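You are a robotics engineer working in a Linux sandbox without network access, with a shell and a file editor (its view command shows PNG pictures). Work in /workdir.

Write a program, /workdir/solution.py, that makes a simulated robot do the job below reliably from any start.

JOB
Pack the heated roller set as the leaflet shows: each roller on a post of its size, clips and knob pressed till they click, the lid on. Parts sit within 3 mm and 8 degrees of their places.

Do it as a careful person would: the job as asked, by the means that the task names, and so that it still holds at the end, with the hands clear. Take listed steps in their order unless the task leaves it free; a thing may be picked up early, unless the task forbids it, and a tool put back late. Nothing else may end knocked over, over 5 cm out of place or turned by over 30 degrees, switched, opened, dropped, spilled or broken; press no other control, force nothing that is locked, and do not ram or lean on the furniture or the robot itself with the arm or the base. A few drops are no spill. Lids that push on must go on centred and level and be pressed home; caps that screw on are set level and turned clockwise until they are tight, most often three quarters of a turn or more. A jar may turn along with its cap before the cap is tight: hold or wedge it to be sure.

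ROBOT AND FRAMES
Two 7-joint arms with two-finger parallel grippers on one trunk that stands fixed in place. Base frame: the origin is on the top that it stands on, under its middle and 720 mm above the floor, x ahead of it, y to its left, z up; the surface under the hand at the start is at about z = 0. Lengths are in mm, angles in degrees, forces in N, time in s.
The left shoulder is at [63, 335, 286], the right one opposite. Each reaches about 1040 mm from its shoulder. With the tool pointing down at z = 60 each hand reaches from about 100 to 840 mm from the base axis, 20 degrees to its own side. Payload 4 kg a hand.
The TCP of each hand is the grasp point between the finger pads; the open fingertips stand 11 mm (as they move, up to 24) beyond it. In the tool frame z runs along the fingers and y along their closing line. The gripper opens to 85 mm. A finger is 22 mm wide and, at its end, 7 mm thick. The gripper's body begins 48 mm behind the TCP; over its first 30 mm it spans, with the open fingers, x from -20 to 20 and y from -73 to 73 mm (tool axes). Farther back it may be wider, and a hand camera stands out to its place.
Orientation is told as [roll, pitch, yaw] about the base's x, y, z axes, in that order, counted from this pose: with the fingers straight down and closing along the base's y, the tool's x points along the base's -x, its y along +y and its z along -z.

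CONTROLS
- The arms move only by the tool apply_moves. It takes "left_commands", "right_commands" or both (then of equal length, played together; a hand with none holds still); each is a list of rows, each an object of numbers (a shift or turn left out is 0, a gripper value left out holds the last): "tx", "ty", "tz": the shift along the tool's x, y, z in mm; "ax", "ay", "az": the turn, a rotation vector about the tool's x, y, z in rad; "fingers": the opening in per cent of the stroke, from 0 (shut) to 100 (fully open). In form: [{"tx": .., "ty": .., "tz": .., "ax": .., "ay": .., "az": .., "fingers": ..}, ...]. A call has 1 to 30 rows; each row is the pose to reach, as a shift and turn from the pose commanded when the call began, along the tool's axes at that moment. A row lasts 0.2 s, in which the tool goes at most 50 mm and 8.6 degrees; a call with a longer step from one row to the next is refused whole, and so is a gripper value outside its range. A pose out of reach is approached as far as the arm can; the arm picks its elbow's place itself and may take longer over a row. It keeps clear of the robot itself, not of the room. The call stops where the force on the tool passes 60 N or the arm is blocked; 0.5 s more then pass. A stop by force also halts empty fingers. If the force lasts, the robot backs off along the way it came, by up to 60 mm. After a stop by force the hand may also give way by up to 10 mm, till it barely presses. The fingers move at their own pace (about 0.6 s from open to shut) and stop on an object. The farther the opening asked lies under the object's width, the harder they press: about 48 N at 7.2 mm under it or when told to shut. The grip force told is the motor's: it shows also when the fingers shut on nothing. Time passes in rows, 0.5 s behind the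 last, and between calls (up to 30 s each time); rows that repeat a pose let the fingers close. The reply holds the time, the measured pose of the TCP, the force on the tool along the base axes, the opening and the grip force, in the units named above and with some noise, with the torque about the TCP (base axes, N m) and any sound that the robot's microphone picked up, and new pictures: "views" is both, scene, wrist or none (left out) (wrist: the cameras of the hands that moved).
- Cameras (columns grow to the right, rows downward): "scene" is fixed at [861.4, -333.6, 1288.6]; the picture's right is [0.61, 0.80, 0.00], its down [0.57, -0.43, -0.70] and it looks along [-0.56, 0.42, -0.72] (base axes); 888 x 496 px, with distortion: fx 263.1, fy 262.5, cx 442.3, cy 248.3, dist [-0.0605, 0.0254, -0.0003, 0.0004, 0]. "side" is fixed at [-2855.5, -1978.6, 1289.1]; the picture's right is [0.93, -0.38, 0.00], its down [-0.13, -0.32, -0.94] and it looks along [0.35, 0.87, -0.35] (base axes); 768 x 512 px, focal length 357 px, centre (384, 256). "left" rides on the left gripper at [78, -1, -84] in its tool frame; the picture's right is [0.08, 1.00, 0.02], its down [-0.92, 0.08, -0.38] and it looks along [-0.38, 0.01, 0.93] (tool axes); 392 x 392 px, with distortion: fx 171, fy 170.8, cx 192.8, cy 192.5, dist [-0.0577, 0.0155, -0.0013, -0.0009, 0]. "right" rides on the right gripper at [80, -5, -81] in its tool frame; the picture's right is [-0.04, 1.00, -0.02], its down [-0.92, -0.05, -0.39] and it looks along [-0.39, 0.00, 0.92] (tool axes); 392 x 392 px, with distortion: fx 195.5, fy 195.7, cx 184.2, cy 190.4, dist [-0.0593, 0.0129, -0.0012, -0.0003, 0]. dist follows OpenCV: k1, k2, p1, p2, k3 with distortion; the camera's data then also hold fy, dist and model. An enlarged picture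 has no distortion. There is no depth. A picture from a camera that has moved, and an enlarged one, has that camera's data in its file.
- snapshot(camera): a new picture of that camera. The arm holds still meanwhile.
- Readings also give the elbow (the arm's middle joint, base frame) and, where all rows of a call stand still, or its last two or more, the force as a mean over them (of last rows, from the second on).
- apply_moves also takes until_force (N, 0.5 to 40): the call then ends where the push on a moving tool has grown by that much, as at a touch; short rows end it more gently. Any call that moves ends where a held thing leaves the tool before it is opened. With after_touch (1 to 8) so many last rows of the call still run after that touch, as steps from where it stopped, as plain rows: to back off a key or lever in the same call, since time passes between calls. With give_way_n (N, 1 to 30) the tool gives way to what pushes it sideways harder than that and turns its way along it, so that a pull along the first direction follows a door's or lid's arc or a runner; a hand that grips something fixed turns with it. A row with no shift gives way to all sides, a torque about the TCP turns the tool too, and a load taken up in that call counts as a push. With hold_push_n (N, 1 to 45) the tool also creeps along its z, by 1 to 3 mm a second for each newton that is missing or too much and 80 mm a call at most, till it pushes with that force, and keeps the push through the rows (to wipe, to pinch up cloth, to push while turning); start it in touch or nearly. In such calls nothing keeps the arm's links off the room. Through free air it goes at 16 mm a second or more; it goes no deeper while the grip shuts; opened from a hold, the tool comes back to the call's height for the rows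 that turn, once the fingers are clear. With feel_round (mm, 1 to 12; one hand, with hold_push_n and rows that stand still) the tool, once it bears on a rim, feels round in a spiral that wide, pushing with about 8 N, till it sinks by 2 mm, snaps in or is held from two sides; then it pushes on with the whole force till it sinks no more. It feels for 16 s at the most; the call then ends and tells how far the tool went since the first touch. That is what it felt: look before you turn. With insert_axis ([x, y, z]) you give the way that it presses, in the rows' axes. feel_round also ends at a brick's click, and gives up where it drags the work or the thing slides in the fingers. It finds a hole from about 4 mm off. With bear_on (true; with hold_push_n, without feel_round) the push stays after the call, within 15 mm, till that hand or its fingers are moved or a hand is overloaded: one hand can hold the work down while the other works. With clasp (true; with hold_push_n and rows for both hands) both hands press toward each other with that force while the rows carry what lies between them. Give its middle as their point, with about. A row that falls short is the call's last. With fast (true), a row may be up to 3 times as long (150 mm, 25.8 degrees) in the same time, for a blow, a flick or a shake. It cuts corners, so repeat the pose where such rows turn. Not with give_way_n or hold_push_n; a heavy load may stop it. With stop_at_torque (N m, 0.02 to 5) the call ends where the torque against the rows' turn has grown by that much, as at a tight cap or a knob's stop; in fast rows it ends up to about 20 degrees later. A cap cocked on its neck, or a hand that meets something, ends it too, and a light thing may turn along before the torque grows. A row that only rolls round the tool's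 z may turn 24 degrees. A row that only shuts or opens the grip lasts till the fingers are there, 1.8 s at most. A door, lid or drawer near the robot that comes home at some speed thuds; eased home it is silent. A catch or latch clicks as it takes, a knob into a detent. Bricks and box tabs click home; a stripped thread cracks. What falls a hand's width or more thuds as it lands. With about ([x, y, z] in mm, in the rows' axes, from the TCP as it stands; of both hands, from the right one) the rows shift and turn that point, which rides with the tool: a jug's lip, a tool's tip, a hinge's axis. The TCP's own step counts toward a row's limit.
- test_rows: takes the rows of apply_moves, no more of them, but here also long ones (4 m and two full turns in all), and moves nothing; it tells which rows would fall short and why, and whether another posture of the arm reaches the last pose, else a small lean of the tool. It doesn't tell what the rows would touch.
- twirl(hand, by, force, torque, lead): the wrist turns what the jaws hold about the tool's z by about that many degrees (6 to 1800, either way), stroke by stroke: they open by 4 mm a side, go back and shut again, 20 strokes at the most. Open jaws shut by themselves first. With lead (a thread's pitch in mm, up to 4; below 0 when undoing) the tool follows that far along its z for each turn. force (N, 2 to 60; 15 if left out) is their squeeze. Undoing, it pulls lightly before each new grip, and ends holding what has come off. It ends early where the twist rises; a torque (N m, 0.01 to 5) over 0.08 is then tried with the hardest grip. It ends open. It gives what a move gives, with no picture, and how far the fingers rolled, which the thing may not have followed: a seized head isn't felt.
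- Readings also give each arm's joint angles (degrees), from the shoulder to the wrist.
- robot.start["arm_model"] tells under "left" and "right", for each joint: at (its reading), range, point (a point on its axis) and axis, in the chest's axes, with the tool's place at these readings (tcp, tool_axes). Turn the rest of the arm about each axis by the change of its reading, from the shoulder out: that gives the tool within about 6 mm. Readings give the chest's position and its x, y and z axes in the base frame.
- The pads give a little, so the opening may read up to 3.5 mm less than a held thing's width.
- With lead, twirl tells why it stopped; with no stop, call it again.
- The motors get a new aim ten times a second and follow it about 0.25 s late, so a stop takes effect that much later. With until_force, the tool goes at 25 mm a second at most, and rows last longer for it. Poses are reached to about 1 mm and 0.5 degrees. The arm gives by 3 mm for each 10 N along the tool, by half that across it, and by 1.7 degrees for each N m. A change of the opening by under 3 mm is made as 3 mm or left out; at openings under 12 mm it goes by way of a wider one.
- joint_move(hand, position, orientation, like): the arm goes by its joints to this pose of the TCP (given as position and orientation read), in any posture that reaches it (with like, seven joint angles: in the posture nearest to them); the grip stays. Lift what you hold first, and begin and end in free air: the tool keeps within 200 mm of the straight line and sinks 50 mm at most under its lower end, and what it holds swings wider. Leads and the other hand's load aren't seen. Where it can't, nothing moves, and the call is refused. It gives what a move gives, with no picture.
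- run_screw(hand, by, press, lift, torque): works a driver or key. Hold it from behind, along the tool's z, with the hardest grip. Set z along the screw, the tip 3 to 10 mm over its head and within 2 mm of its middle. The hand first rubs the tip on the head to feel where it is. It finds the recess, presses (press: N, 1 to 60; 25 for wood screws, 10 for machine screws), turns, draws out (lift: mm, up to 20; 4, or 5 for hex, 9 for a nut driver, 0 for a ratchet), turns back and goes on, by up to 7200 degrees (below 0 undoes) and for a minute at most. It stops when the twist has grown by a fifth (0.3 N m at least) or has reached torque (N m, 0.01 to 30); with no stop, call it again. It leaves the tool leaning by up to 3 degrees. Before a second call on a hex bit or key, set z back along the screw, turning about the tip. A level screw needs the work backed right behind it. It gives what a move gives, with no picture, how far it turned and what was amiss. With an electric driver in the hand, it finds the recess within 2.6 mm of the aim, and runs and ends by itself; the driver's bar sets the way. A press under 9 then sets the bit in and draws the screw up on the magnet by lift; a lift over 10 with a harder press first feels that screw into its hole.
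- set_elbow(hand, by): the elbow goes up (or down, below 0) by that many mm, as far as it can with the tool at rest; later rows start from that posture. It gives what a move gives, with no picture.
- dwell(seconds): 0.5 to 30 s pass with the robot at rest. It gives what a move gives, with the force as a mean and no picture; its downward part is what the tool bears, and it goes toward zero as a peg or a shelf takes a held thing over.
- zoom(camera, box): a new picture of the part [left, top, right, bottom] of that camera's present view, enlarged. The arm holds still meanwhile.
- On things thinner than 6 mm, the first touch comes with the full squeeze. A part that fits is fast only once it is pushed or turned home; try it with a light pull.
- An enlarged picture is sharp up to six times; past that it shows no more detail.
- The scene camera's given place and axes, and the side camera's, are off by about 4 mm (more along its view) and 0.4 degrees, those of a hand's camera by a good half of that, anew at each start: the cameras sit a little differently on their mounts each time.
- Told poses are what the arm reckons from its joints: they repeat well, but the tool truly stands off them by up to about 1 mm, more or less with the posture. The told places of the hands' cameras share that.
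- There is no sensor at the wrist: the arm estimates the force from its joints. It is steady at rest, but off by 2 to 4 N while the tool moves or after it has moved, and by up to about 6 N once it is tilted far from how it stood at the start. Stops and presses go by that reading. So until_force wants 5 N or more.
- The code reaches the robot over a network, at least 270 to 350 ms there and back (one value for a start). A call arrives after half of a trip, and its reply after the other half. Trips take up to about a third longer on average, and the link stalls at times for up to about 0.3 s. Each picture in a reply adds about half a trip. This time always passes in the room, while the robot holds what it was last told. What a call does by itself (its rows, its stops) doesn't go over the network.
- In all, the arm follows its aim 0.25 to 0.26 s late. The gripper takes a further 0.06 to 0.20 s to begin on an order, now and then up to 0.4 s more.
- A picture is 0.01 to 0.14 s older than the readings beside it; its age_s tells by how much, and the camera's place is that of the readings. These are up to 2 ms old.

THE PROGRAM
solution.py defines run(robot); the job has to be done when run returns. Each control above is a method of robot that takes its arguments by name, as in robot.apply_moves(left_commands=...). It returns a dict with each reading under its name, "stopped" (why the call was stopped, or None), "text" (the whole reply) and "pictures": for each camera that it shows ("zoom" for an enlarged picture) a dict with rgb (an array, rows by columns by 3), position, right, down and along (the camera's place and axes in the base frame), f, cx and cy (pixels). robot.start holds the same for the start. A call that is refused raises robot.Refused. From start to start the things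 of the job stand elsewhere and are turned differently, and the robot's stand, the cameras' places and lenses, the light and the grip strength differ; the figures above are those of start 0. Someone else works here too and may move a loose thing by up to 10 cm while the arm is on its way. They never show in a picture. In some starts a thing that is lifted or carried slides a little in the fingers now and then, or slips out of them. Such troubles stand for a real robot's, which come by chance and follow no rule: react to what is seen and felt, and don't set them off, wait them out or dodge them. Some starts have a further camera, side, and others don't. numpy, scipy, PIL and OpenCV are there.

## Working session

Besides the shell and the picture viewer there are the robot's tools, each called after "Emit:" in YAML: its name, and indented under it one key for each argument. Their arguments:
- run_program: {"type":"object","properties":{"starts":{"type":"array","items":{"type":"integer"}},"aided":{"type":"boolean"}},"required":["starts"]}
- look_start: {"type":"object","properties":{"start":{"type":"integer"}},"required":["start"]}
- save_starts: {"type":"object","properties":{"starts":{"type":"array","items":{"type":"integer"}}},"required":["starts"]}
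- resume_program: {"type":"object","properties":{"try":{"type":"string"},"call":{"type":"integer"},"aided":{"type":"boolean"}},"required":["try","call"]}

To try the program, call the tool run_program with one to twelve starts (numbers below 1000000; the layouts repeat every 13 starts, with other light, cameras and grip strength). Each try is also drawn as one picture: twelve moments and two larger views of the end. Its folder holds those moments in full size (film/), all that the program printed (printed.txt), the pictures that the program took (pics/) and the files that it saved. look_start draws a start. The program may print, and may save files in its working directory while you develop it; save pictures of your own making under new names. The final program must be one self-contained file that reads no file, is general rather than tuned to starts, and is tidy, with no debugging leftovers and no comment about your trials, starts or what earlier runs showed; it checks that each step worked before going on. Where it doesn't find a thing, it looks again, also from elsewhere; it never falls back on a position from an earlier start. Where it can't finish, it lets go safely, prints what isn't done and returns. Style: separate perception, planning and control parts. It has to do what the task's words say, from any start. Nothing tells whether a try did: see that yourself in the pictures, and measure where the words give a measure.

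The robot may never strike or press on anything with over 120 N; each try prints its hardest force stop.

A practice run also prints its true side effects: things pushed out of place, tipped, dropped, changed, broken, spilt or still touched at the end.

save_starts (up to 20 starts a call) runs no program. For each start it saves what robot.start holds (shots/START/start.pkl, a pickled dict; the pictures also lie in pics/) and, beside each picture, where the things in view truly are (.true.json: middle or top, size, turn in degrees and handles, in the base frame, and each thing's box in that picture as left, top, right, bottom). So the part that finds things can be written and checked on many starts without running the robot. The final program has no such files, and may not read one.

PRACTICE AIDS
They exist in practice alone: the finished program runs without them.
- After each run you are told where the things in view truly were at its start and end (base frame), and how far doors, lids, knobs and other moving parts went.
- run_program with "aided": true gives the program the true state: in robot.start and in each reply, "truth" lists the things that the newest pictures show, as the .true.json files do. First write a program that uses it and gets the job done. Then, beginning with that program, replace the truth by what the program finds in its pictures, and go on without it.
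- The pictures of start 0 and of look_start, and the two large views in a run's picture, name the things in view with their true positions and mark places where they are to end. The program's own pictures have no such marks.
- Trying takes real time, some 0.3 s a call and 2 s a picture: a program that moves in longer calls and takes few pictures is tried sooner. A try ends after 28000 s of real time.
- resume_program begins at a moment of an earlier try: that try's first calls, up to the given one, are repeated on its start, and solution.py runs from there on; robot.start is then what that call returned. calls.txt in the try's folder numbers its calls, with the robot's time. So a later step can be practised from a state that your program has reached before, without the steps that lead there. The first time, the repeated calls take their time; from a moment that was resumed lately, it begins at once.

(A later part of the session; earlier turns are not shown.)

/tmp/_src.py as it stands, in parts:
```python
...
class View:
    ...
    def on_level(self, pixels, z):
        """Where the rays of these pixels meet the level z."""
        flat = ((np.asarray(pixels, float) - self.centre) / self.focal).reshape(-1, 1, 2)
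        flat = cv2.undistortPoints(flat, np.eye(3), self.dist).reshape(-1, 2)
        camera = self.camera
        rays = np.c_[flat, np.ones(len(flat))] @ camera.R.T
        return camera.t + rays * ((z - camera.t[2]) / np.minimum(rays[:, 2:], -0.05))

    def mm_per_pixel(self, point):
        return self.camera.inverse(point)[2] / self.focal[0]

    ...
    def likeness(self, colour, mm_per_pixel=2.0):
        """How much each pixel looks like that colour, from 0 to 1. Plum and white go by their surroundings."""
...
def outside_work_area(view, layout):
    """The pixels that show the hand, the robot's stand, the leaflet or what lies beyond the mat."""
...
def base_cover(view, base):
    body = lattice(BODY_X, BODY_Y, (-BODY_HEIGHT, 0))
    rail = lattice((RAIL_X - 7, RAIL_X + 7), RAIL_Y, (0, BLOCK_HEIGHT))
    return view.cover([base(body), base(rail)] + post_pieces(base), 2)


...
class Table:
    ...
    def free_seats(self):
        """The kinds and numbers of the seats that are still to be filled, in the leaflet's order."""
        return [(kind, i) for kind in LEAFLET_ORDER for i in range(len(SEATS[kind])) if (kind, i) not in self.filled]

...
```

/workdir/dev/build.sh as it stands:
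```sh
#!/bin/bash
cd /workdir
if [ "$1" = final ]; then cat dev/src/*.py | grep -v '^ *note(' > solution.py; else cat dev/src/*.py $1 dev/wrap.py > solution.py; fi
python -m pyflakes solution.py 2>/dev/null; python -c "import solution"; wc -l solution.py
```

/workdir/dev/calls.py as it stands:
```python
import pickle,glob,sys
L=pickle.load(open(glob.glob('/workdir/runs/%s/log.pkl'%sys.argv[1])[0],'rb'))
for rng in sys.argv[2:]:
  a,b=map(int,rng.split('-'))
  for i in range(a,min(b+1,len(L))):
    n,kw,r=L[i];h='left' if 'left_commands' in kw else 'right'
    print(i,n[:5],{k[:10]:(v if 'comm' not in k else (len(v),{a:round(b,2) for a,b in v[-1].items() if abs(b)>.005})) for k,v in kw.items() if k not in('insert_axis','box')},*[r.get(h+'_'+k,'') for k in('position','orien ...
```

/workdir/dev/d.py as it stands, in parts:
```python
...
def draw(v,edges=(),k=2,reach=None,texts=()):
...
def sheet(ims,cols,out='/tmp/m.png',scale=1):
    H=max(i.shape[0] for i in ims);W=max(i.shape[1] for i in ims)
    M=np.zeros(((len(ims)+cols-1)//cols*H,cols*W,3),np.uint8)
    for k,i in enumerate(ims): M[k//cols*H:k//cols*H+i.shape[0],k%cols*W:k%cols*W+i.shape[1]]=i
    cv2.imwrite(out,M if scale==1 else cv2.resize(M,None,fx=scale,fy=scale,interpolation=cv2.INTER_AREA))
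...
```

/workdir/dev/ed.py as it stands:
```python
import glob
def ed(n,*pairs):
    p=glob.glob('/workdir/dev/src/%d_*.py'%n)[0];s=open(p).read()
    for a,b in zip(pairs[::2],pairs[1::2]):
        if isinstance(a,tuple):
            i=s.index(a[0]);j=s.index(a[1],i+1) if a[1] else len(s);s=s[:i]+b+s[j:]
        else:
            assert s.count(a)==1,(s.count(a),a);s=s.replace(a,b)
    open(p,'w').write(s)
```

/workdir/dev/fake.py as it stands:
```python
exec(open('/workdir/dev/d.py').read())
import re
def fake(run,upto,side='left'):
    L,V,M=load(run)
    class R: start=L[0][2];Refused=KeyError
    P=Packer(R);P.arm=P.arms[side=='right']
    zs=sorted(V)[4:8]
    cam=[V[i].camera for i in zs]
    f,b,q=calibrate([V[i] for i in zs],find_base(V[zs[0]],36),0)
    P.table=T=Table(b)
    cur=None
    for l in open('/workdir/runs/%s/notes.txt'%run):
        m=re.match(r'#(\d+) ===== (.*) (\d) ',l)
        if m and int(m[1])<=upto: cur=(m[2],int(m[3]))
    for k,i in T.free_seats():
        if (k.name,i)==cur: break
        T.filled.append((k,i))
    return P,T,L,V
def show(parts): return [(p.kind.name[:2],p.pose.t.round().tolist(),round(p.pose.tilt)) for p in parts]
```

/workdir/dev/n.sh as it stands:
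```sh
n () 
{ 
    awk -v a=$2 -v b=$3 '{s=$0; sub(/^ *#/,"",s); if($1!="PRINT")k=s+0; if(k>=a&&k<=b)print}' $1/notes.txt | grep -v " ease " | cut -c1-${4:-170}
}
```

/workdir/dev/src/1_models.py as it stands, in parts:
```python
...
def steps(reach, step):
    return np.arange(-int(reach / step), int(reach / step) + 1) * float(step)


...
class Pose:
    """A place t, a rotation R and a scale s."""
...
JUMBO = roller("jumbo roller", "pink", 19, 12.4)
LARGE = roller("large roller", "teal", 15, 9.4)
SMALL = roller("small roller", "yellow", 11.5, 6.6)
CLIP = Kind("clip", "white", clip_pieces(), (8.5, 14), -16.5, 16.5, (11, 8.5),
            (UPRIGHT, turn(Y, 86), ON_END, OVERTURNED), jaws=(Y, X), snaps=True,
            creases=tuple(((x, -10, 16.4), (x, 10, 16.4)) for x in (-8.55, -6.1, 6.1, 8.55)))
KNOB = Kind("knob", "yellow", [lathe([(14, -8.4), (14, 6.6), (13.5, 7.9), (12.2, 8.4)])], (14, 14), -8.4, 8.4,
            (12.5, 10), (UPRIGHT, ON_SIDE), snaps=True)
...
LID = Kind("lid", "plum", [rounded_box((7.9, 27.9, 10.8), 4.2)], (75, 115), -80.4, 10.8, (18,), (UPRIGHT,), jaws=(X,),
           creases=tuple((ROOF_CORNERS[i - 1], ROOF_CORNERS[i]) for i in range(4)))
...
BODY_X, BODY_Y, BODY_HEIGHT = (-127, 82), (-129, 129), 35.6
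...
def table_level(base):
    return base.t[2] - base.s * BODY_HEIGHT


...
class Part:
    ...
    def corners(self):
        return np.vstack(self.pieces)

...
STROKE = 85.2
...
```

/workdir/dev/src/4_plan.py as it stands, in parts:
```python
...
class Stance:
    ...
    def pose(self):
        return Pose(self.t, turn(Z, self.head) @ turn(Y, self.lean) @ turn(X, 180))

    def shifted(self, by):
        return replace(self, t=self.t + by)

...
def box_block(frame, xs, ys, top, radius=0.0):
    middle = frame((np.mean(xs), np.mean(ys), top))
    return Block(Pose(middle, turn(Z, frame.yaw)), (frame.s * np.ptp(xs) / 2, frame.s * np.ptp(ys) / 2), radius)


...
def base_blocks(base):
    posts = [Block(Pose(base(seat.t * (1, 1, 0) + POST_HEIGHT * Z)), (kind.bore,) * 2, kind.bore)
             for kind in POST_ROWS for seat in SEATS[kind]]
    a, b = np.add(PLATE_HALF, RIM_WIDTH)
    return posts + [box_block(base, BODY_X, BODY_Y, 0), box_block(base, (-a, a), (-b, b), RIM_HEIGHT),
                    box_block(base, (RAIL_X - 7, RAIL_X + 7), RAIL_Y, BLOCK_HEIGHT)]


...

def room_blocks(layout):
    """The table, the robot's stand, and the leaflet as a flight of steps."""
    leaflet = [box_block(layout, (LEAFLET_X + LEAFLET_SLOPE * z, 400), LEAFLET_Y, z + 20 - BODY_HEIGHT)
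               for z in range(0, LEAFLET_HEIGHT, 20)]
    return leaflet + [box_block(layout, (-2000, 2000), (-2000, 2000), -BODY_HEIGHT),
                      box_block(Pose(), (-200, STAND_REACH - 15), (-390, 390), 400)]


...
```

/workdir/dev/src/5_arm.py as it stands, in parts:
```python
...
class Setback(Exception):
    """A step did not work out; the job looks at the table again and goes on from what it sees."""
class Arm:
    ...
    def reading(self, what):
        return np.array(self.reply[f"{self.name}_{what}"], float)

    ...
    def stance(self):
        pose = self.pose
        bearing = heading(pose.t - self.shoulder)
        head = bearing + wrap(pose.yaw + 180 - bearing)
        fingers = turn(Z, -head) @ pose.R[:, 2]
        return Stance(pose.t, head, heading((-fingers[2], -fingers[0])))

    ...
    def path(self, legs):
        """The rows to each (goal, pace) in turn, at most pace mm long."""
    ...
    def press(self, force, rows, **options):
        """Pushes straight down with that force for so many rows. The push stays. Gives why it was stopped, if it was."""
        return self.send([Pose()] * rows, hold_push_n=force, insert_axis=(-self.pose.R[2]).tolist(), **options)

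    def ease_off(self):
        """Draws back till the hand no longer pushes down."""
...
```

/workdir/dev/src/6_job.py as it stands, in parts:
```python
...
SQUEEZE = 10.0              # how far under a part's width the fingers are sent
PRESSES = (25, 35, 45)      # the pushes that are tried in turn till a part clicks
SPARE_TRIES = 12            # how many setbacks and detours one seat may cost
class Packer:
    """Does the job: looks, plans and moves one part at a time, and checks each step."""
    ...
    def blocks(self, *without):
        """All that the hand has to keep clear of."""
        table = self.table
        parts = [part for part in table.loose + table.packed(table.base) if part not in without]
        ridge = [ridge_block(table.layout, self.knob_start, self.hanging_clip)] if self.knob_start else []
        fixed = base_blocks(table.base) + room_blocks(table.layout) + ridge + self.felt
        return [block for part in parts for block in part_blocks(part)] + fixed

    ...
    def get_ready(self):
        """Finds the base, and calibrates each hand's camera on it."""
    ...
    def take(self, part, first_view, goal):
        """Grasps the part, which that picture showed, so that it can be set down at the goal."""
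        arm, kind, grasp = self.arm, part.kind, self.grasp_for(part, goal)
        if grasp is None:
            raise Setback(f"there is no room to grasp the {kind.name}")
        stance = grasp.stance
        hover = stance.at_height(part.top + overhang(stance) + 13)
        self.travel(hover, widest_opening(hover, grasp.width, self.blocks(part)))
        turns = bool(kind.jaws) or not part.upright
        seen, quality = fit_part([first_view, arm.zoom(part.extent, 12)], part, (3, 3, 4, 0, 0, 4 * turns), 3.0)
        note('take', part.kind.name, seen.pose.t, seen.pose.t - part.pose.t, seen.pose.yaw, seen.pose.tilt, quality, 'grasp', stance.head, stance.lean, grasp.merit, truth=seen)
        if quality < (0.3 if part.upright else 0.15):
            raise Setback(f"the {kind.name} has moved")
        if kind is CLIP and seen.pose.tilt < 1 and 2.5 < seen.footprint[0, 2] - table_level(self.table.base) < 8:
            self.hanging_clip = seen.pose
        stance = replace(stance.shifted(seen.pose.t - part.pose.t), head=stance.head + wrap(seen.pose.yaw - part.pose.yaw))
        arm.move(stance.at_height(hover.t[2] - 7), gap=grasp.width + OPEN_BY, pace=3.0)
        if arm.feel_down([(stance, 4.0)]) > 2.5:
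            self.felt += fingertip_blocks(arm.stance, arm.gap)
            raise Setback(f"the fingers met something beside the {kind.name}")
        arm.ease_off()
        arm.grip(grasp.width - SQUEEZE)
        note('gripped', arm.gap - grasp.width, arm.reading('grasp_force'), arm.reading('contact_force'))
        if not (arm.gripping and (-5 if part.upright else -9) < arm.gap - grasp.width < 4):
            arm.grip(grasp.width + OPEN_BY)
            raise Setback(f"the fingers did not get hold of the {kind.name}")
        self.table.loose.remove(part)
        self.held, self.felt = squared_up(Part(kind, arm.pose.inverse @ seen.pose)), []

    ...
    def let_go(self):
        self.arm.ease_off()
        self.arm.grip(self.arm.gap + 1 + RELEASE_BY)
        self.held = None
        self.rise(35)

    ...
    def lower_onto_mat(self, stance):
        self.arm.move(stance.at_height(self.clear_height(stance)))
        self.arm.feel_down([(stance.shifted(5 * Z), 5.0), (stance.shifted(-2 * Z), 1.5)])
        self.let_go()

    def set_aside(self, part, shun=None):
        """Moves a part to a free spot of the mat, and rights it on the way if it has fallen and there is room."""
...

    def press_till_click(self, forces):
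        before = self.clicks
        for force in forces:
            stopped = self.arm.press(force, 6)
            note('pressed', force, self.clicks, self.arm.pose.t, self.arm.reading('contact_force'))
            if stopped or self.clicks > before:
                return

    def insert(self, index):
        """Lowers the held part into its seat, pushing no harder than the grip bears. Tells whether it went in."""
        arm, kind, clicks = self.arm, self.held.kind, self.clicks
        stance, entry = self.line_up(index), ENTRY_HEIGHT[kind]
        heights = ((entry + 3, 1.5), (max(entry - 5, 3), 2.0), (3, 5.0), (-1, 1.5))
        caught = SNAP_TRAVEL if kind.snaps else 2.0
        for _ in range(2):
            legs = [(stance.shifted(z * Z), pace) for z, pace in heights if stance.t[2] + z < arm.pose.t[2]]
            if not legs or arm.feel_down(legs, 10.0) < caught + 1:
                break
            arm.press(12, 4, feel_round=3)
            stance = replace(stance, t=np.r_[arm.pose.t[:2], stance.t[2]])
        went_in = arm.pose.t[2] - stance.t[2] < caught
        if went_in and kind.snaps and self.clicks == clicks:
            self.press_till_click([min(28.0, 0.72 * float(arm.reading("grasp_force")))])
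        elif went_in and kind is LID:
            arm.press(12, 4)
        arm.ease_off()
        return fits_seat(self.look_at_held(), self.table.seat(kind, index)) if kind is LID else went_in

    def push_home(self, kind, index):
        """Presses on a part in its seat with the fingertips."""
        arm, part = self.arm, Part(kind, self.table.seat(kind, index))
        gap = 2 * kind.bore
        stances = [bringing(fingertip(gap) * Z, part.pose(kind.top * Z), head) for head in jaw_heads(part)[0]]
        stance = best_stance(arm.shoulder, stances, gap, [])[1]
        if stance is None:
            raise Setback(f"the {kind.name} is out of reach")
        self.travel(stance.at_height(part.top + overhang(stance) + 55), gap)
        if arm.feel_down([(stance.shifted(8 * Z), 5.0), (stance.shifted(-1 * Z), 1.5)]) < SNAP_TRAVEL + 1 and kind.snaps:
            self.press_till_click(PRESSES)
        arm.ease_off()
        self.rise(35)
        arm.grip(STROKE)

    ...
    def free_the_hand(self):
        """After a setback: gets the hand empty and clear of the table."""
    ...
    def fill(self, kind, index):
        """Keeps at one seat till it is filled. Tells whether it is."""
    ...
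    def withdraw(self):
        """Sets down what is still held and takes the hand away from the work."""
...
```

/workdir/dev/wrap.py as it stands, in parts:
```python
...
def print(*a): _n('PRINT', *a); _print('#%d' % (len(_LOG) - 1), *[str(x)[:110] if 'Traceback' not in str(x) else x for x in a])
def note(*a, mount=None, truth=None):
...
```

```bash
cd /workdir/dev && cat > /tmp/a.py <<'EOF'
exec(open('/workdir/dev/fake.py').read())
P,T,L,V=fake('013_start7',367,'right')
ims=[]
for i in (367,370,373,376,380):
    v=V[i]
    h=outside_work_area(v,T.layout)|base_cover(v,T.base)
    im=draw(v,k=1,texts=[str(i)]); 
    lk=v.likeness('plum',v.mm_per_pixel(v.on_level(v.size/2,0)[0]))
    m=np.dstack([h*120,lk*255,lk*255]).astype(np.uint8)[::-1,::-1]
    ims.append(np.vstack([im,m]))
sheet(ims,5)
EOF
python /tmp/a.py; python calls.py 013_start3 359-364
```

```text
359 apply {'right_comm': (12, {'tx': -15.59, 'ty': 0.37, 'tz': 52.25}), 'until_forc': 10.0} [217.3, 64.8, 84.4] [0.0, 16.0, -129.9] [0.6, 0.6, -0.9] 27.5 641.6  
360 zoom {'camera': 'right'}       
361 apply {'right_comm': (12, {'tx': -4.86, 'ty': -0.03, 'tz': 16.83}), 'until_forc': 10.0} [217.4, 65.0, 68.1] [0.0, 16.0, -129.9] [1.6, -0.7, 2.5] 27.5 645.3  
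362 apply {'right_comm': (6, {}), 'hold_push_': 28.0} [218.6, 65.4, 63.8] [-0.1, 16.2, -130.2] [1.7, 0.9, 0.0] 27.5 647.4 snap stopped in row 6 (right hand): the force on the tool passed its limit at 60 N (the readings are from after the stop); the commanded pose is now the measured one
363 apply {'right_comm': (1, {'fingers': 39.32})} [218.6, 65.4, 63.8] [0.0, 16.2, -130.2] [1.1, 0.7, -0.6] 33.7 649.1  
364 apply {'right_comm': (6, {'tx': 21.07, 'ty': -0.09, 'tz': -72.52})} [218.7, 65.7, 139.2] [-0.1, 16.2, -130.2] [0.9, -0.4, -0.1] 33.7 651.1  
```

View /tmp/m.png

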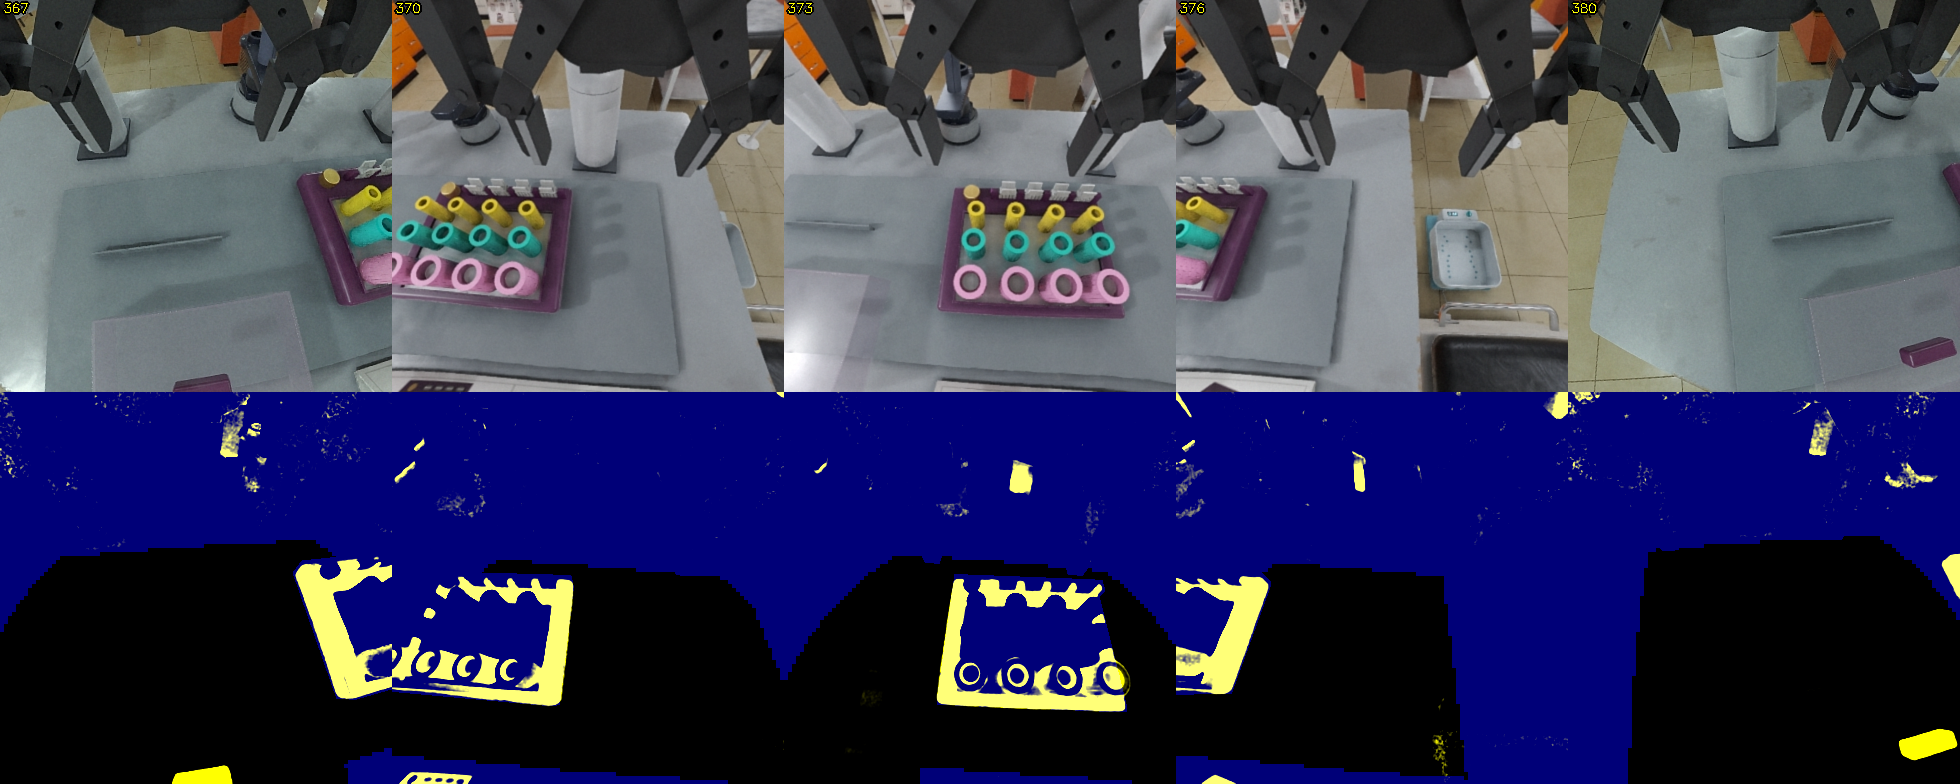

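```bash
cd /workdir/dev && cat > /tmp/e.py <<'EOF'
import sys; sys.path.insert(0,'/workdir/dev')
from ed import ed
ed(4,'''def room_blocks(layout):
    """The table, the robot's stand, and the leaflet as a flight of steps."""''','''def room_blocks(layout, level):
    """The table at that level, the robot's stand, and the leaflet as a flight of steps."""''',
'''[box_block(layout, (-2000, 2000), (-2000, 2000), -BODY_HEIGHT),''','''[box_block(Pose(), (-2000, 2000), (-2000, 2000), level),''')
ed(6,
'''PRESSES = (25''','''GRIPPED_PUSH = {CLIP: 28.0, KNOB: 15.0, LID: 12.0}      # a harder push would slide the part in the fingers
PRESSES = (25''',
'''        fixed = base_blocks(table.base) + room_blocks(table.layout) + ridge + self.felt
''','''        level = min([table_level(table.layout)] + [part.corners[:, 2].min() + 3 for part in without])     # lower off the mat
        fixed = base_blocks(table.base) + room_blocks(table.layout, level) + ridge + self.felt
''',
'''(stance.shifted(-2 * Z), 1.5)])
        self.let_go()
''','''(stance.shifted(-2 * Z), 1.5)])
        self.table.loose.append(Part(self.held.kind, self.arm.pose @ self.held.pose))
        self.let_go()
''',
('    def press_till_click(self, forces):','    def insert'),'''    def press_till_click(self):
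        before = self.clicks
        for force in PRESSES:
            stopped = self.arm.press(force, 6)
            note('pressed', force, self.clicks, self.arm.pose.t, self.arm.reading('contact_force'))
            if stopped or self.clicks > before:
                return

''',
('        if went_in and kind.snaps and self.clicks == clicks:','        arm.ease_off()'),'''        if went_in and kind in GRIPPED_PUSH and self.clicks == clicks:
            arm.press(min(GRIPPED_PUSH[kind], 0.72 * float(arm.reading("grasp_force"))), 6)
''',
'self.press_till_click(PRESSES)','self.press_till_click()',
)
EOF
python /tmp/e.py
sed -i "s/ex = \[l for l in a\['text'\].split('\\\\n') if not l.startswith((/ex = [l for l in a['text'].split('\\\\n') if not l.startswith(('stops so far', /" wrap.py; grep -n "stops so far" wrap.py | cut -c1-120
cat > exp3.py <<'EOF'


# ---- practice only: lets parts go in mid-carry, to exercise the recovery ----
import random as _random
_DROP = {JUMBO: 0.3, LARGE: 0.3, SMALL: 0.3, CLIP: 0.5, KNOB: 1.0, LID: 1.0}
_SEED = 1
_carry, _fill = Packer.carry_over, Packer.fill
def _dropping(self, stance, *via):
    if not hasattr(self, 'rng'):
        self.rng, self.tried = _random.Random(int(abs(self.table.layout.t[:2] / 3).round() @ (1, 1000)) + _SEED), set()
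    key = (self.held.kind, len(self.table.filled))
    drop = key not in self.tried and self.rng.random() < _DROP[self.held.kind]
    self.tried.add(key)
    if not drop: return _carry(self, stance, *via)
    arm, real = self.arm, self.arm.robot
    class Once:
        def apply_moves(s, **kw):
            rows = kw[arm.name + '_commands']
            k = self.rng.randint(3, len(rows) - 1)
            rows = rows[:k + 2]
            for r in rows[k:]: r['fingers'] = min(100, 100 * (arm.gap + 5) / STROKE)
            note('DROP', key[0].name, 'row', k, 'of', len(kw[arm.name + '_commands']))
            arm.robot = real
            arm.reply = real.apply_moves(**{arm.name + '_commands': rows})
            arm.aim = arm.pose
            raise Setback('DROP row %d' % k)
    arm.robot = Once()
    try: _carry(self, stance, *via)
    finally: arm.robot = real
Packer.carry_over = _dropping
SPARE_TRIES = 7
def run(robot):
    packer = Packer(robot)
    packer.get_ready()
    failed = set()
    for kind, index in packer.table.free_seats():
        if kind not in failed and not packer.fill(kind, index):
            failed.add(kind); print('GAVE UP', kind.name)
            with suppress(*packer.troubles): packer.free_the_hand()
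    packer.withdraw()
    print('left', [kind.name for kind, _ in packer.table.free_seats()])
EOF
./build.sh dev/exp3.py
```

```text
28:            ex = [l for l in a['text'].split('\n') if not l.startswith(('stops so far', 'left_', 'right_', 'chest', '
1951 solution.py
```

Emit:
run_program:
  starts: [0,2,5,8]
  aided: true

```text
start 0: the program ran to its end; ended at 2486 s after 1334 calls; force stops 0; side effects: none; picture: runs/014_start0/film.png
truly, at the start (base frame, mm): jumbo heated roller middle [293.0, 458.0, 42.0], turned -1.0 degrees; jumbo heated roller middle [378.0, 351.0, 42.0], turned -56.0 degrees; jumbo heated roller middle [445.0, 449.0, 42.0], turned 146.0 degrees; jumbo heated roller middle [497.0, 455.0, 42.0], turned 138.0 degrees; large heated roller middle [292.0, 330.0, 42.0], turned -56.0 degrees; large heated roller middle [390.0, 462.0, 42.0], turned 126.0 degrees; large heated roller middle [443.0, 354.0, 42.0], turned 177.0 degrees; large heated roller middle [513.0, 354.0, 42.0], turned -34.0 degrees; small heated roller middle [306.0, 379.0, 42.0], turned -162.0 degrees; small heated roller middle [360.0, 390.0, 42.0], turned -93.0 degrees; small heated roller middle [410.0, 393.0, 42.0], turned -174.0 degrees; small heated roller middle [483.0, 403.0, 42.0], turned 43.0 degrees; roller set lid middle [472.0, -248.0, 57.0], turned 92.0 degrees; butterfly clip middle [349.0, -153.0, 34.0], turned 93.0 degrees; butterfly clip middle [350.0, -203.0, 34.0], turned -88.0 degrees; butterfly clip middle [352.0, -253.0, 34.0], turned -88.0 degrees
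truly, at the end (base frame, mm): jumbo heated roller middle [427.0, 80.0, 78.0], turned -1.0 degrees; jumbo heated roller middle [422.0, 192.0, 78.0], turned -26.0 degrees; jumbo heated roller middle [491.0, -54.0, 29.0], turned -180.0 degrees; jumbo heated roller middle [425.0, 136.0, 78.0], turned 147.0 degrees; large heated roller middle [370.0, 247.0, 78.0], turned -51.0 degrees; large heated roller middle [377.0, 78.0, 78.0], turned 124.0 degrees; large heated roller middle [375.0, 135.0, 78.0], turned 157.0 degrees; large heated roller middle [373.0, 191.0, 78.0], turned 113.0 degrees; small heated roller middle [327.0, 245.0, 78.0], turned -157.0 degrees; small heated roller middle [332.0, 77.0, 78.0], turned -95.0 degrees; small heated roller middle [331.0, 133.0, 78.0], turned -173.0 degrees; small heated roller middle [328.0, 189.0, 78.0], turned 42.0 degrees; roller set lid middle [432.0, 114.0, 92.0], turned 92.0 degrees; butterfly clip middle [301.0, 144.0, 58.0], turned 92.0 degrees; butterfly clip middle [274.0, 212.0, 70.0], turned -88.0 degrees; butterfly clip middle [275.0, 168.0, 70.0], turned -88.0 degrees
#29 Setback with the jumbo roller: DROP row 19
#95 Setback with the jumbo roller: there is no room to move the jumbo roller
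#106 Setback with the jumbo roller: there is no room to move the jumbo roller
#118 Setback with the jumbo roller: there is no room to move the jumbo roller
#129 Setback with the jumbo roller: there is no room to move the jumbo roller
#140 Setback with the jumbo roller: there is no room to move the jumbo roller
#151 Setback with the jumbo roller: there is no room to move the jumbo roller
#168 Setback with the jumbo roller: there is no room to move the jumbo roller
#191 GAVE UP jumbo roller
#220 Setback with the large roller: DROP row 9
#297 Setback with the small roller: DROP row 15
#395 Setback with the small roller: DROP row 21
#444 Setback with the small roller: the small roller cannot be set down as it is held
#527 Setback with the clip: DROP row 19
#646 Setback with the clip: no loose clip is to be seen
#733 Setback with the clip: no loose clip is to be seen
#821 Setback with the clip: no loose clip is to be seen
#855 Setback with the clip: the clip is not where it seemed to be
#939 Setback with the clip: no loose clip is to be seen
#1024 Setback with the clip: no loose clip is to be seen
#1110 Setback with the clip: no loose clip is to be seen
#1159 Setback with the clip: the clip is not where it seemed to be
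#1159 GAVE UP clip
#1171 Setback with the knob: DROP row 5
#1213 Setback with the lid: DROP row 21
#1232 Setback with the lid: there is no room to move the lid
#1245 Setback with the lid: there is no room to move the lid
#1258 Setback with the lid: there is no room to move the lid
#1271 Setback with the lid: the lid is not where it seemed to be
#1291 Setback with the lid: there is no room to move the lid
#1310 Setback with the lid: there is no room to move the lid
#1330 Setback with the lid: there is no room to move the lid
#1330 GAVE UP lid
#1334 left ['jumbo roller', 'clip', 'lid']

start 2: the program ran to its end; ended at 2667 s after 1412 calls; force stops 0; side effects: none; picture: runs/014_start2/film.png
truly, at the start (base frame, mm): jumbo heated roller middle [217.0, 439.0, 35.0], turned 169.0 degrees; jumbo heated roller middle [297.0, 357.0, 35.0], turned -168.0 degrees; jumbo heated roller middle [320.0, 465.0, 35.0], turned 168.0 degrees; jumbo heated roller middle [374.0, 475.0, 35.0], turned 32.0 degrees; large heated roller middle [218.0, 345.0, 35.0], turned -12.0 degrees; large heated roller middle [268.0, 440.0, 35.0], turned 163.0 degrees; large heated roller middle [353.0, 353.0, 35.0], turned 125.0 degrees; large heated roller middle [396.0, 345.0, 35.0], turned 154.0 degrees; small heated roller middle [200.0, 398.0, 35.0], turned 42.0 degrees; small heated roller middle [299.0, 413.0, 35.0], turned -164.0 degrees; small heated roller middle [335.0, 421.0, 35.0], turned -151.0 degrees; small heated roller middle [384.0, 407.0, 35.0], turned 143.0 degrees; roller set lid middle [428.0, -197.0, 51.0], turned 98.0 degrees; butterfly clip middle [278.0, -122.0, 22.0], turned 109.0 degrees; butterfly clip middle [309.0, -164.0, 26.0],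 turned 97.0 degrees; butterfly clip middle [300.0, -216.0, 22.0], turned 103.0 degrees
truly, at the end (base frame, mm): jumbo heated roller middle [292.0, -18.0, 23.0], turned 180.0 degrees; jumbo heated roller middle [348.0, 218.0, 71.0], turned 162.0 degrees; jumbo heated roller middle [356.0, 162.0, 71.0], turned -156.0 degrees; jumbo heated roller middle [363.0, 106.0, 71.0], turned 32.0 degrees; large heated roller middle [299.0, 212.0, 71.0], turned -23.0 degrees; large heated roller middle [465.0, 233.0, 9.0], turned -173.0 degrees; large heated roller middle [313.0, 101.0, 71.0], turned 124.0 degrees; large heated roller middle [306.0, 156.0, 71.0], turned 157.0 degrees; small heated roller middle [235.0, 436.0, 16.0], turned 0.0 degrees; small heated roller middle [255.0, 207.0, 71.0], turned 87.0 degrees; small heated roller middle [262.0, 151.0, 71.0], turned -154.0 degrees; small heated roller middle [270.0, 95.0, 71.0], turned 143.0 degrees; roller set lid middle [307.0, 184.0, 87.0], turned 97.0 degrees; butterfly clip middle [199.0, 225.0, 64.0], turned 97.0 degrees; butterfly clip middle [194.0, 269.0, 64.0], turned 97.0 degrees; butterfly clip middle [288.0, -187.0, 12.0], turned 40.0 degrees
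#48 Setback with the jumbo roller: DROP row 7
#98 Setback with the jumbo roller: DROP row 16
#242 GAVE UP jumbo roller
#290 Setback with the large roller: DROP row 8
#327 Setback with the large roller: DROP row 28
#362 Setback with the large roller: no loose large roller is to be seen
#397 Setback with the large roller: no loose large roller is to be seen
#433 Setback with the large roller: no loose large roller is to be seen
#468 Setback with the large roller: no loose large roller is to be seen
#504 Setback with the large roller: no loose large roller is to be seen
#539 Setback with the large roller: no loose large roller is to be seen
#575 Setback with the large roller: no loose large roller is to be seen
#575 GAVE UP large roller
#623 Setback with the small roller: DROP row 4
#820 GAVE UP small roller
#853 Setback with the clip: DROP row 8
#908 Setback with the clip: the clip is not where it seemed to be
#949 Setback with the clip: the clip is not where it seemed to be
#1021 Setback with the clip: the clip is not where it seemed to be
#1099 Setback with the clip: the clip is not where it seemed to be
#1164 Setback with the clip: no loose clip is to be seen
#1179 Setback with the clip: the clip is not where it seemed to be
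#1220 Setback with the clip: the clip is not where it seemed to be
#1233 Setback with the clip: the clip is not where it seemed to be
#1233 GAVE UP clip
#1245 Setback with the knob: DROP row 11
#1260 Setback with the knob: DROP row 8
#1279 Setback with the knob: there is no room to move the knob
#1298 Setback with the knob: there is no room to move the knob
#1317 Setback with the knob: there is no room to move the knob
#1347 Setback with the knob: there is no room to move the knob
#1367 Setback with the knob: there is no room to move the knob
#1386 Setback with the knob: there is no room to move the knob
#1386 GAVE UP knob
#1412 left ['jumbo roller', 'large roller', 'small roller', 'clip', 'knob']

start 5: the program ran to its end; ended at 2703 s after 1457 calls; force stops 0; side effects: none; picture: runs/014_start5/film.png
truly, at the start (base frame, mm): jumbo heated roller middle [270.0, 441.0, 40.0], turned 107.0 degrees; jumbo heated roller middle [361.0, 341.0, 40.0], turned -16.0 degrees; jumbo heated roller middle [393.0, 451.0, 40.0], turned 137.0 degrees; jumbo heated roller middle [463.0, 443.0, 40.0], turned 134.0 degrees; large heated roller middle [286.0, 351.0, 40.0], turned -176.0 degrees; large heated roller middle [344.0, 452.0, 40.0], turned 122.0 degrees; large heated roller middle [433.0, 343.0, 40.0], turned -22.0 degrees; large heated roller middle [487.0, 333.0, 40.0], turned -173.0 degrees; small heated roller middle [311.0, 394.0, 40.0], turned 34.0 degrees; small heated roller middle [376.0, 391.0, 40.0], turned -136.0 degrees; small heated roller middle [422.0, 389.0, 40.0], turned 153.0 degrees; small heated roller middle [459.0, 391.0, 40.0], turned -87.0 degrees; roller set lid middle [477.0, -221.0, 56.0], turned 94.0 degrees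; butterfly clip middle [356.0, -135.0, 31.0], turned 94.0 degrees; butterfly clip middle [359.0, -183.0, 31.0], turned 93.0 degrees; butterfly clip middle [340.0, -226.0, 27.0], turned 90.0 degrees
truly, at the end (base frame, mm): jumbo heated roller middle [412.0, 256.0, 76.0], turned 78.0 degrees; jumbo heated roller middle [421.0, 145.0, 76.0], turned -54.0 degrees; jumbo heated roller middle [425.0, 89.0, 76.0], turned 137.0 degrees; jumbo heated roller middle [416.0, 201.0, 76.0], turned 76.0 degrees; large heated roller middle [363.0, 252.0, 76.0], turned -176.0 degrees; large heated roller middle [375.0, 84.0, 76.0], turned 113.0 degrees; large heated roller middle [371.0, 141.0, 76.0], turned -59.0 degrees; large heated roller middle [367.0, 196.0, 76.0], turned -133.0 degrees; small heated roller middle [322.0, 193.0, 76.0], turned 33.0 degrees; small heated roller middle [331.0, 82.0, 76.0], turned -137.0 degrees; small heated roller middle [326.0, 137.0, 76.0], turned 170.0 degrees; small heated roller middle [318.0, 249.0, 76.0], turned -29.0 degrees; roller set lid middle [428.0, 61.0, 85.0], turned 95.0 degrees; butterfly clip middle [299.0, 226.0, 59.0], turned 63.0 degrees; butterfly clip middle [270.0, 170.0, 69.0], turned 95.0 degrees; butterfly clip middle [267.0, 214.0, 69.0], turned 95.0 degrees
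#103 Setback with the large roller: DROP row 4
#137 Setback with the large roller: DROP row 9
#237 Setback with the small roller: DROP row 5
#289 Setback with the small roller: DROP row 12
#306 Setback with the small roller: the left hand met something
#360 Setback with the clip: DROP row 15
#398 Setback with the clip: DROP row 20
#513 Setback with the clip: the clip is not where it seemed to be
#591 Setback with the clip: no loose clip is to be seen
#671 Setback with the clip: no loose clip is to be seen
#728 Setback with the clip: the clip is not where it seemed to be
#761 Setback with the clip: the clip is not where it seemed to be
#840 Setback with the clip: no loose clip is to be seen
#922 Setback with the clip: no loose clip is to be seen
#979 Setback with the clip: the clip is not where it seemed to be
#979 GAVE UP clip
#991 Setback with the knob: DROP row 9
#1006 Setback with the knob: DROP row 4
#1023 Setback with the knob: the base is not where it was
#1041 Setback with the knob: the knob has moved
#1086 Setback with the lid: DROP row 18
#1136 Setback with the lid: no loose lid is to be seen
#1187 Setback with the lid: no loose lid is to be seen
#1245 Setback with the lid: no loose lid is to be seen
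#1296 Setback with the lid: no loose lid is to be seen
#1347 Setback with the lid: no loose lid is to be seen
#1403 Setback with the lid: no loose lid is to be seen
#1453 Setback with the lid: no loose lid is to be seen
#1453 GAVE UP lid
#1457 left ['clip', 'lid']

start 8: the program ran to its end; ended at 1722 s after 918 calls; force stops 0; side effects: none; picture: runs/014_start8/film.png
truly, at the start (base frame, mm): jumbo heated roller middle [239.0, 468.0, 33.0], turned -47.0 degrees; jumbo heated roller middle [328.0, 373.0, 33.0], turned 123.0 degrees; jumbo heated roller middle [369.0, 496.0, 33.0], turned -26.0 degrees; jumbo heated roller middle [430.0, 499.0, 33.0], turned -11.0 degrees; large heated roller middle [259.0, 367.0, 33.0], turned -126.0 degrees; large heated roller middle [311.0, 481.0, 33.0], turned -39.0 degrees; large heated roller middle [374.0, 400.0, 33.0], turned -119.0 degrees; large heated roller middle [470.0, 380.0, 33.0], turned -123.0 degrees; small heated roller middle [281.0, 414.0, 33.0], turned 17.0 degrees; small heated roller middle [311.0, 438.0, 33.0], turned -87.0 degrees; small heated roller middle [371.0, 443.0, 33.0], turned 46.0 degrees; small heated roller middle [427.0, 444.0, 33.0], turned -71.0 degrees; roller set lid middle [490.0, -176.0, 48.0], turned 98.0 degrees; butterfly clip middle [349.0, -102.0, 19.0], turned 112.0 degrees; butterfly clip middle [361.0, -148.0, 19.0], turned 98.0 degrees; butterfly clip middle [376.0, -192.0, 24.0], turned -82.0 degrees
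truly, at the end (base frame, mm): jumbo heated roller middle [401.0, 242.0, 69.0], turned -78.0 degrees; jumbo heated roller middle [409.0, 186.0, 69.0], turned 93.0 degrees; jumbo heated roller middle [393.0, 297.0, 69.0], turned 132.0 degrees; jumbo heated roller middle [416.0, 131.0, 69.0], turned -12.0 degrees; large heated roller middle [343.0, 290.0, 69.0], turned -137.0 degrees; large heated roller middle [351.0, 234.0, 69.0], turned 11.0 degrees; large heated roller middle [367.0, 124.0, 69.0], turned -118.0 degrees; large heated roller middle [360.0, 179.0, 69.0], turned -83.0 degrees; small heated roller middle [296.0, 400.0, 13.0], turned 1.0 degrees; small heated roller middle [316.0, 173.0, 69.0], turned -87.0 degrees; small heated roller middle [308.0, 228.0, 69.0], turned 177.0 degrees; small heated roller middle [324.0, 117.0, 69.0], turned -70.0 degrees; roller set lid middle [360.0, 207.0, 84.0], turned 98.0 degrees; butterfly clip middle [244.0, 290.0, 61.0], turned 98.0 degrees; butterfly clip middle [250.0, 246.0, 61.0], turned 98.0 degrees; butterfly clip middle [312.0, -22.0, 10.0], turned -180.0 degrees
#66 Setback with the jumbo roller: DROP row 8
#209 Setback with the large roller: DROP row 3
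#321 Setback with the small roller: DROP row 9
#518 GAVE UP small roller
#583 Setback with the clip: DROP row 13
#623 Setback with the clip: DROP row 6
#763 GAVE UP clip
#774 Setback with the knob: DROP row 18
#821 Setback with the lid: DROP row 14
#832 Setback with the lid: the lid has moved
#845 Setback with the lid: the lid is not where it seemed to be
#856 Setback with the lid: the lid has moved
#918 left ['small roller', 'clip']
```

```bash
cd /workdir/runs && . ../dev/n.sh; n 014_start0 29 108 190 | grep -v -E "drift|felt|seated|fits|place |base " ; echo ...;  n 014_start0 152 191 190| grep -v -E "drift|base "
```

```text
#29 ===== jumbo roller 0 76.7
#35 survey ju ju ju ju_ la la la sm sm sm sm
#39 take jumbo roller [292.59 457.8   41.48] [-0.01 -0.66 -1.14] -0.0 0.0 0.35 grasp 0.0 0 16.0 | vs truth [-0.41 -0.2  -0.52] -1.0 0
#42 gripped -0.064 40.4 [-0.5  0.9  1.2]
#44 held [-0.17  0.17 -0.43] [-0.05  0.56 -0.01] 0.783 | vs truth [-0.38  0.03  0.4 ] -1.0 0
#47 held [-2.51 -0.01  1.17] [ 0.04 -1.63  0.01] 0.922 | vs truth [-1.74  0.33 -1.32] -1.0 1
#51 ===== jumbo roller 1 113.2
#53 survey ju ju ju_ la la la sm sm sm sm
#57 take jumbo roller [497.07 455.85  42.16] [-0.04 -0.03 -0.13] 0.0 0.0 0.865 grasp -40.0 0 15.16 | vs truth [0.07 0.85 0.16] 138.0 0
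#60 gripped -0.064 41.1 [-1.7 -0.2  0.3]
#62 held [-0.02  0.08  0.02] [-0.45  0.11  0.01] 0.848 | vs truth [-0.42  0.32  0.54] 147.0 1
#65 held [-2.61  0.12  0.67] [ 0.14 -1.27 -0.01] 0.968 | vs truth [-1.82  0.89 -0.9 ] 148.0 1
#69 ===== jumbo roller 2 144.4
#71 survey ju ju_ la la la sm sm sm sm
#75 take jumbo roller [377.6  351.52  42.01] [ 0.05  0.02 -0.36] 0.0 0.0 0.88 grasp -60.0 0 14.92 | vs truth [-0.4   0.52  0.01] -56.0 0
#78 gripped -0.064 39.2 [-0.9  0.4  1. ]
#80 held [-0.88 -0.35  0.57] [-0.05  0.2   0.  ] 0.887 | vs truth [-0.8   0.31  0.64] -26.0 0
#83 held [-0.75  0.33 -0.46] [ 0.07 -0.1   0.01] 0.887 | vs truth [-0.09 -0.13  0.11] -26.0 0
#87 ===== jumbo roller 3 174.5
#89 survey ju_ la la la sm sm sm sm
#95 stray jumbo roller [507.78 102.87  29.5 ] [-0.11 -0.99  0.  ] 0.926 0.5 | vs truth [-0.22  0.87  0.5 ] 174.0 90
PRINT Setback with the jumbo roller: there is no room to move the jumbo roller
#95 ===== jumbo roller 3 197.8
#100 survey ju_ la la la sm sm sm sm
#106 stray jumbo roller [507.82 102.94  29.75] [0.11 0.99 0.  ] 0.924 0.525 | vs truth [-0.18  0.94  0.75] 174.0 90
PRINT Setback with the jumbo roller: there is no room to move the jumbo roller
#106 ===== jumbo roller 3 231.0
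...
#156 survey ju la la la sm sm sm sm
#162 stray jumbo roller [507.83 103.    29.54] [-0.11 -0.99 -0.  ] 0.637 0.67 | vs truth [-0.17  1.    0.54] 174.0 90
#168 stray jumbo roller [507.82 102.78  29.64] [-0.11 -0.99 -0.  ] 0.925 0.525 | vs truth [-0.18  0.78  0.64] 174.0 90
PRINT Setback with the jumbo roller: there is no room to move the jumbo roller
#168 ===== jumbo roller 3 389.9
#174 survey ju_ la la la sm sm sm sm
#180 stray jumbo roller [507.23 102.89  29.97] [ 0.12  0.99 -0.01] 0.924 0.64 | vs truth [-0.77  0.89  0.97] 174.0 90
#180 aside jumbo roller [507.23 102.89  29.97] 89.622 [487.03 -52.91  31.92] 90.0
#182 take jumbo roller [508.04 102.65  28.66] [ 0.81 -0.24 -1.32] 83.494 89.622 0.35 grasp -7.073 -8 5.581 | vs truth [ 0.04  0.65 -0.34] 174.0 90
#184 felt [-0.19  0.53 -0.35] [-0.7  0.7  0.3]
#185 gripped -0.156 43.3 [-0.7  0.5  1. ]
#187 held [-2.75 -0.08  1.51] [ 0.03 -0.46 -0.05] 0.679 | vs truth [-2.    0.37 -2.82] -180.0 90
#189 felt [ 0.42  0.1  -0.01] [-0.8 -1.  -0.6]
PRINT GAVE UP jumbo roller
```

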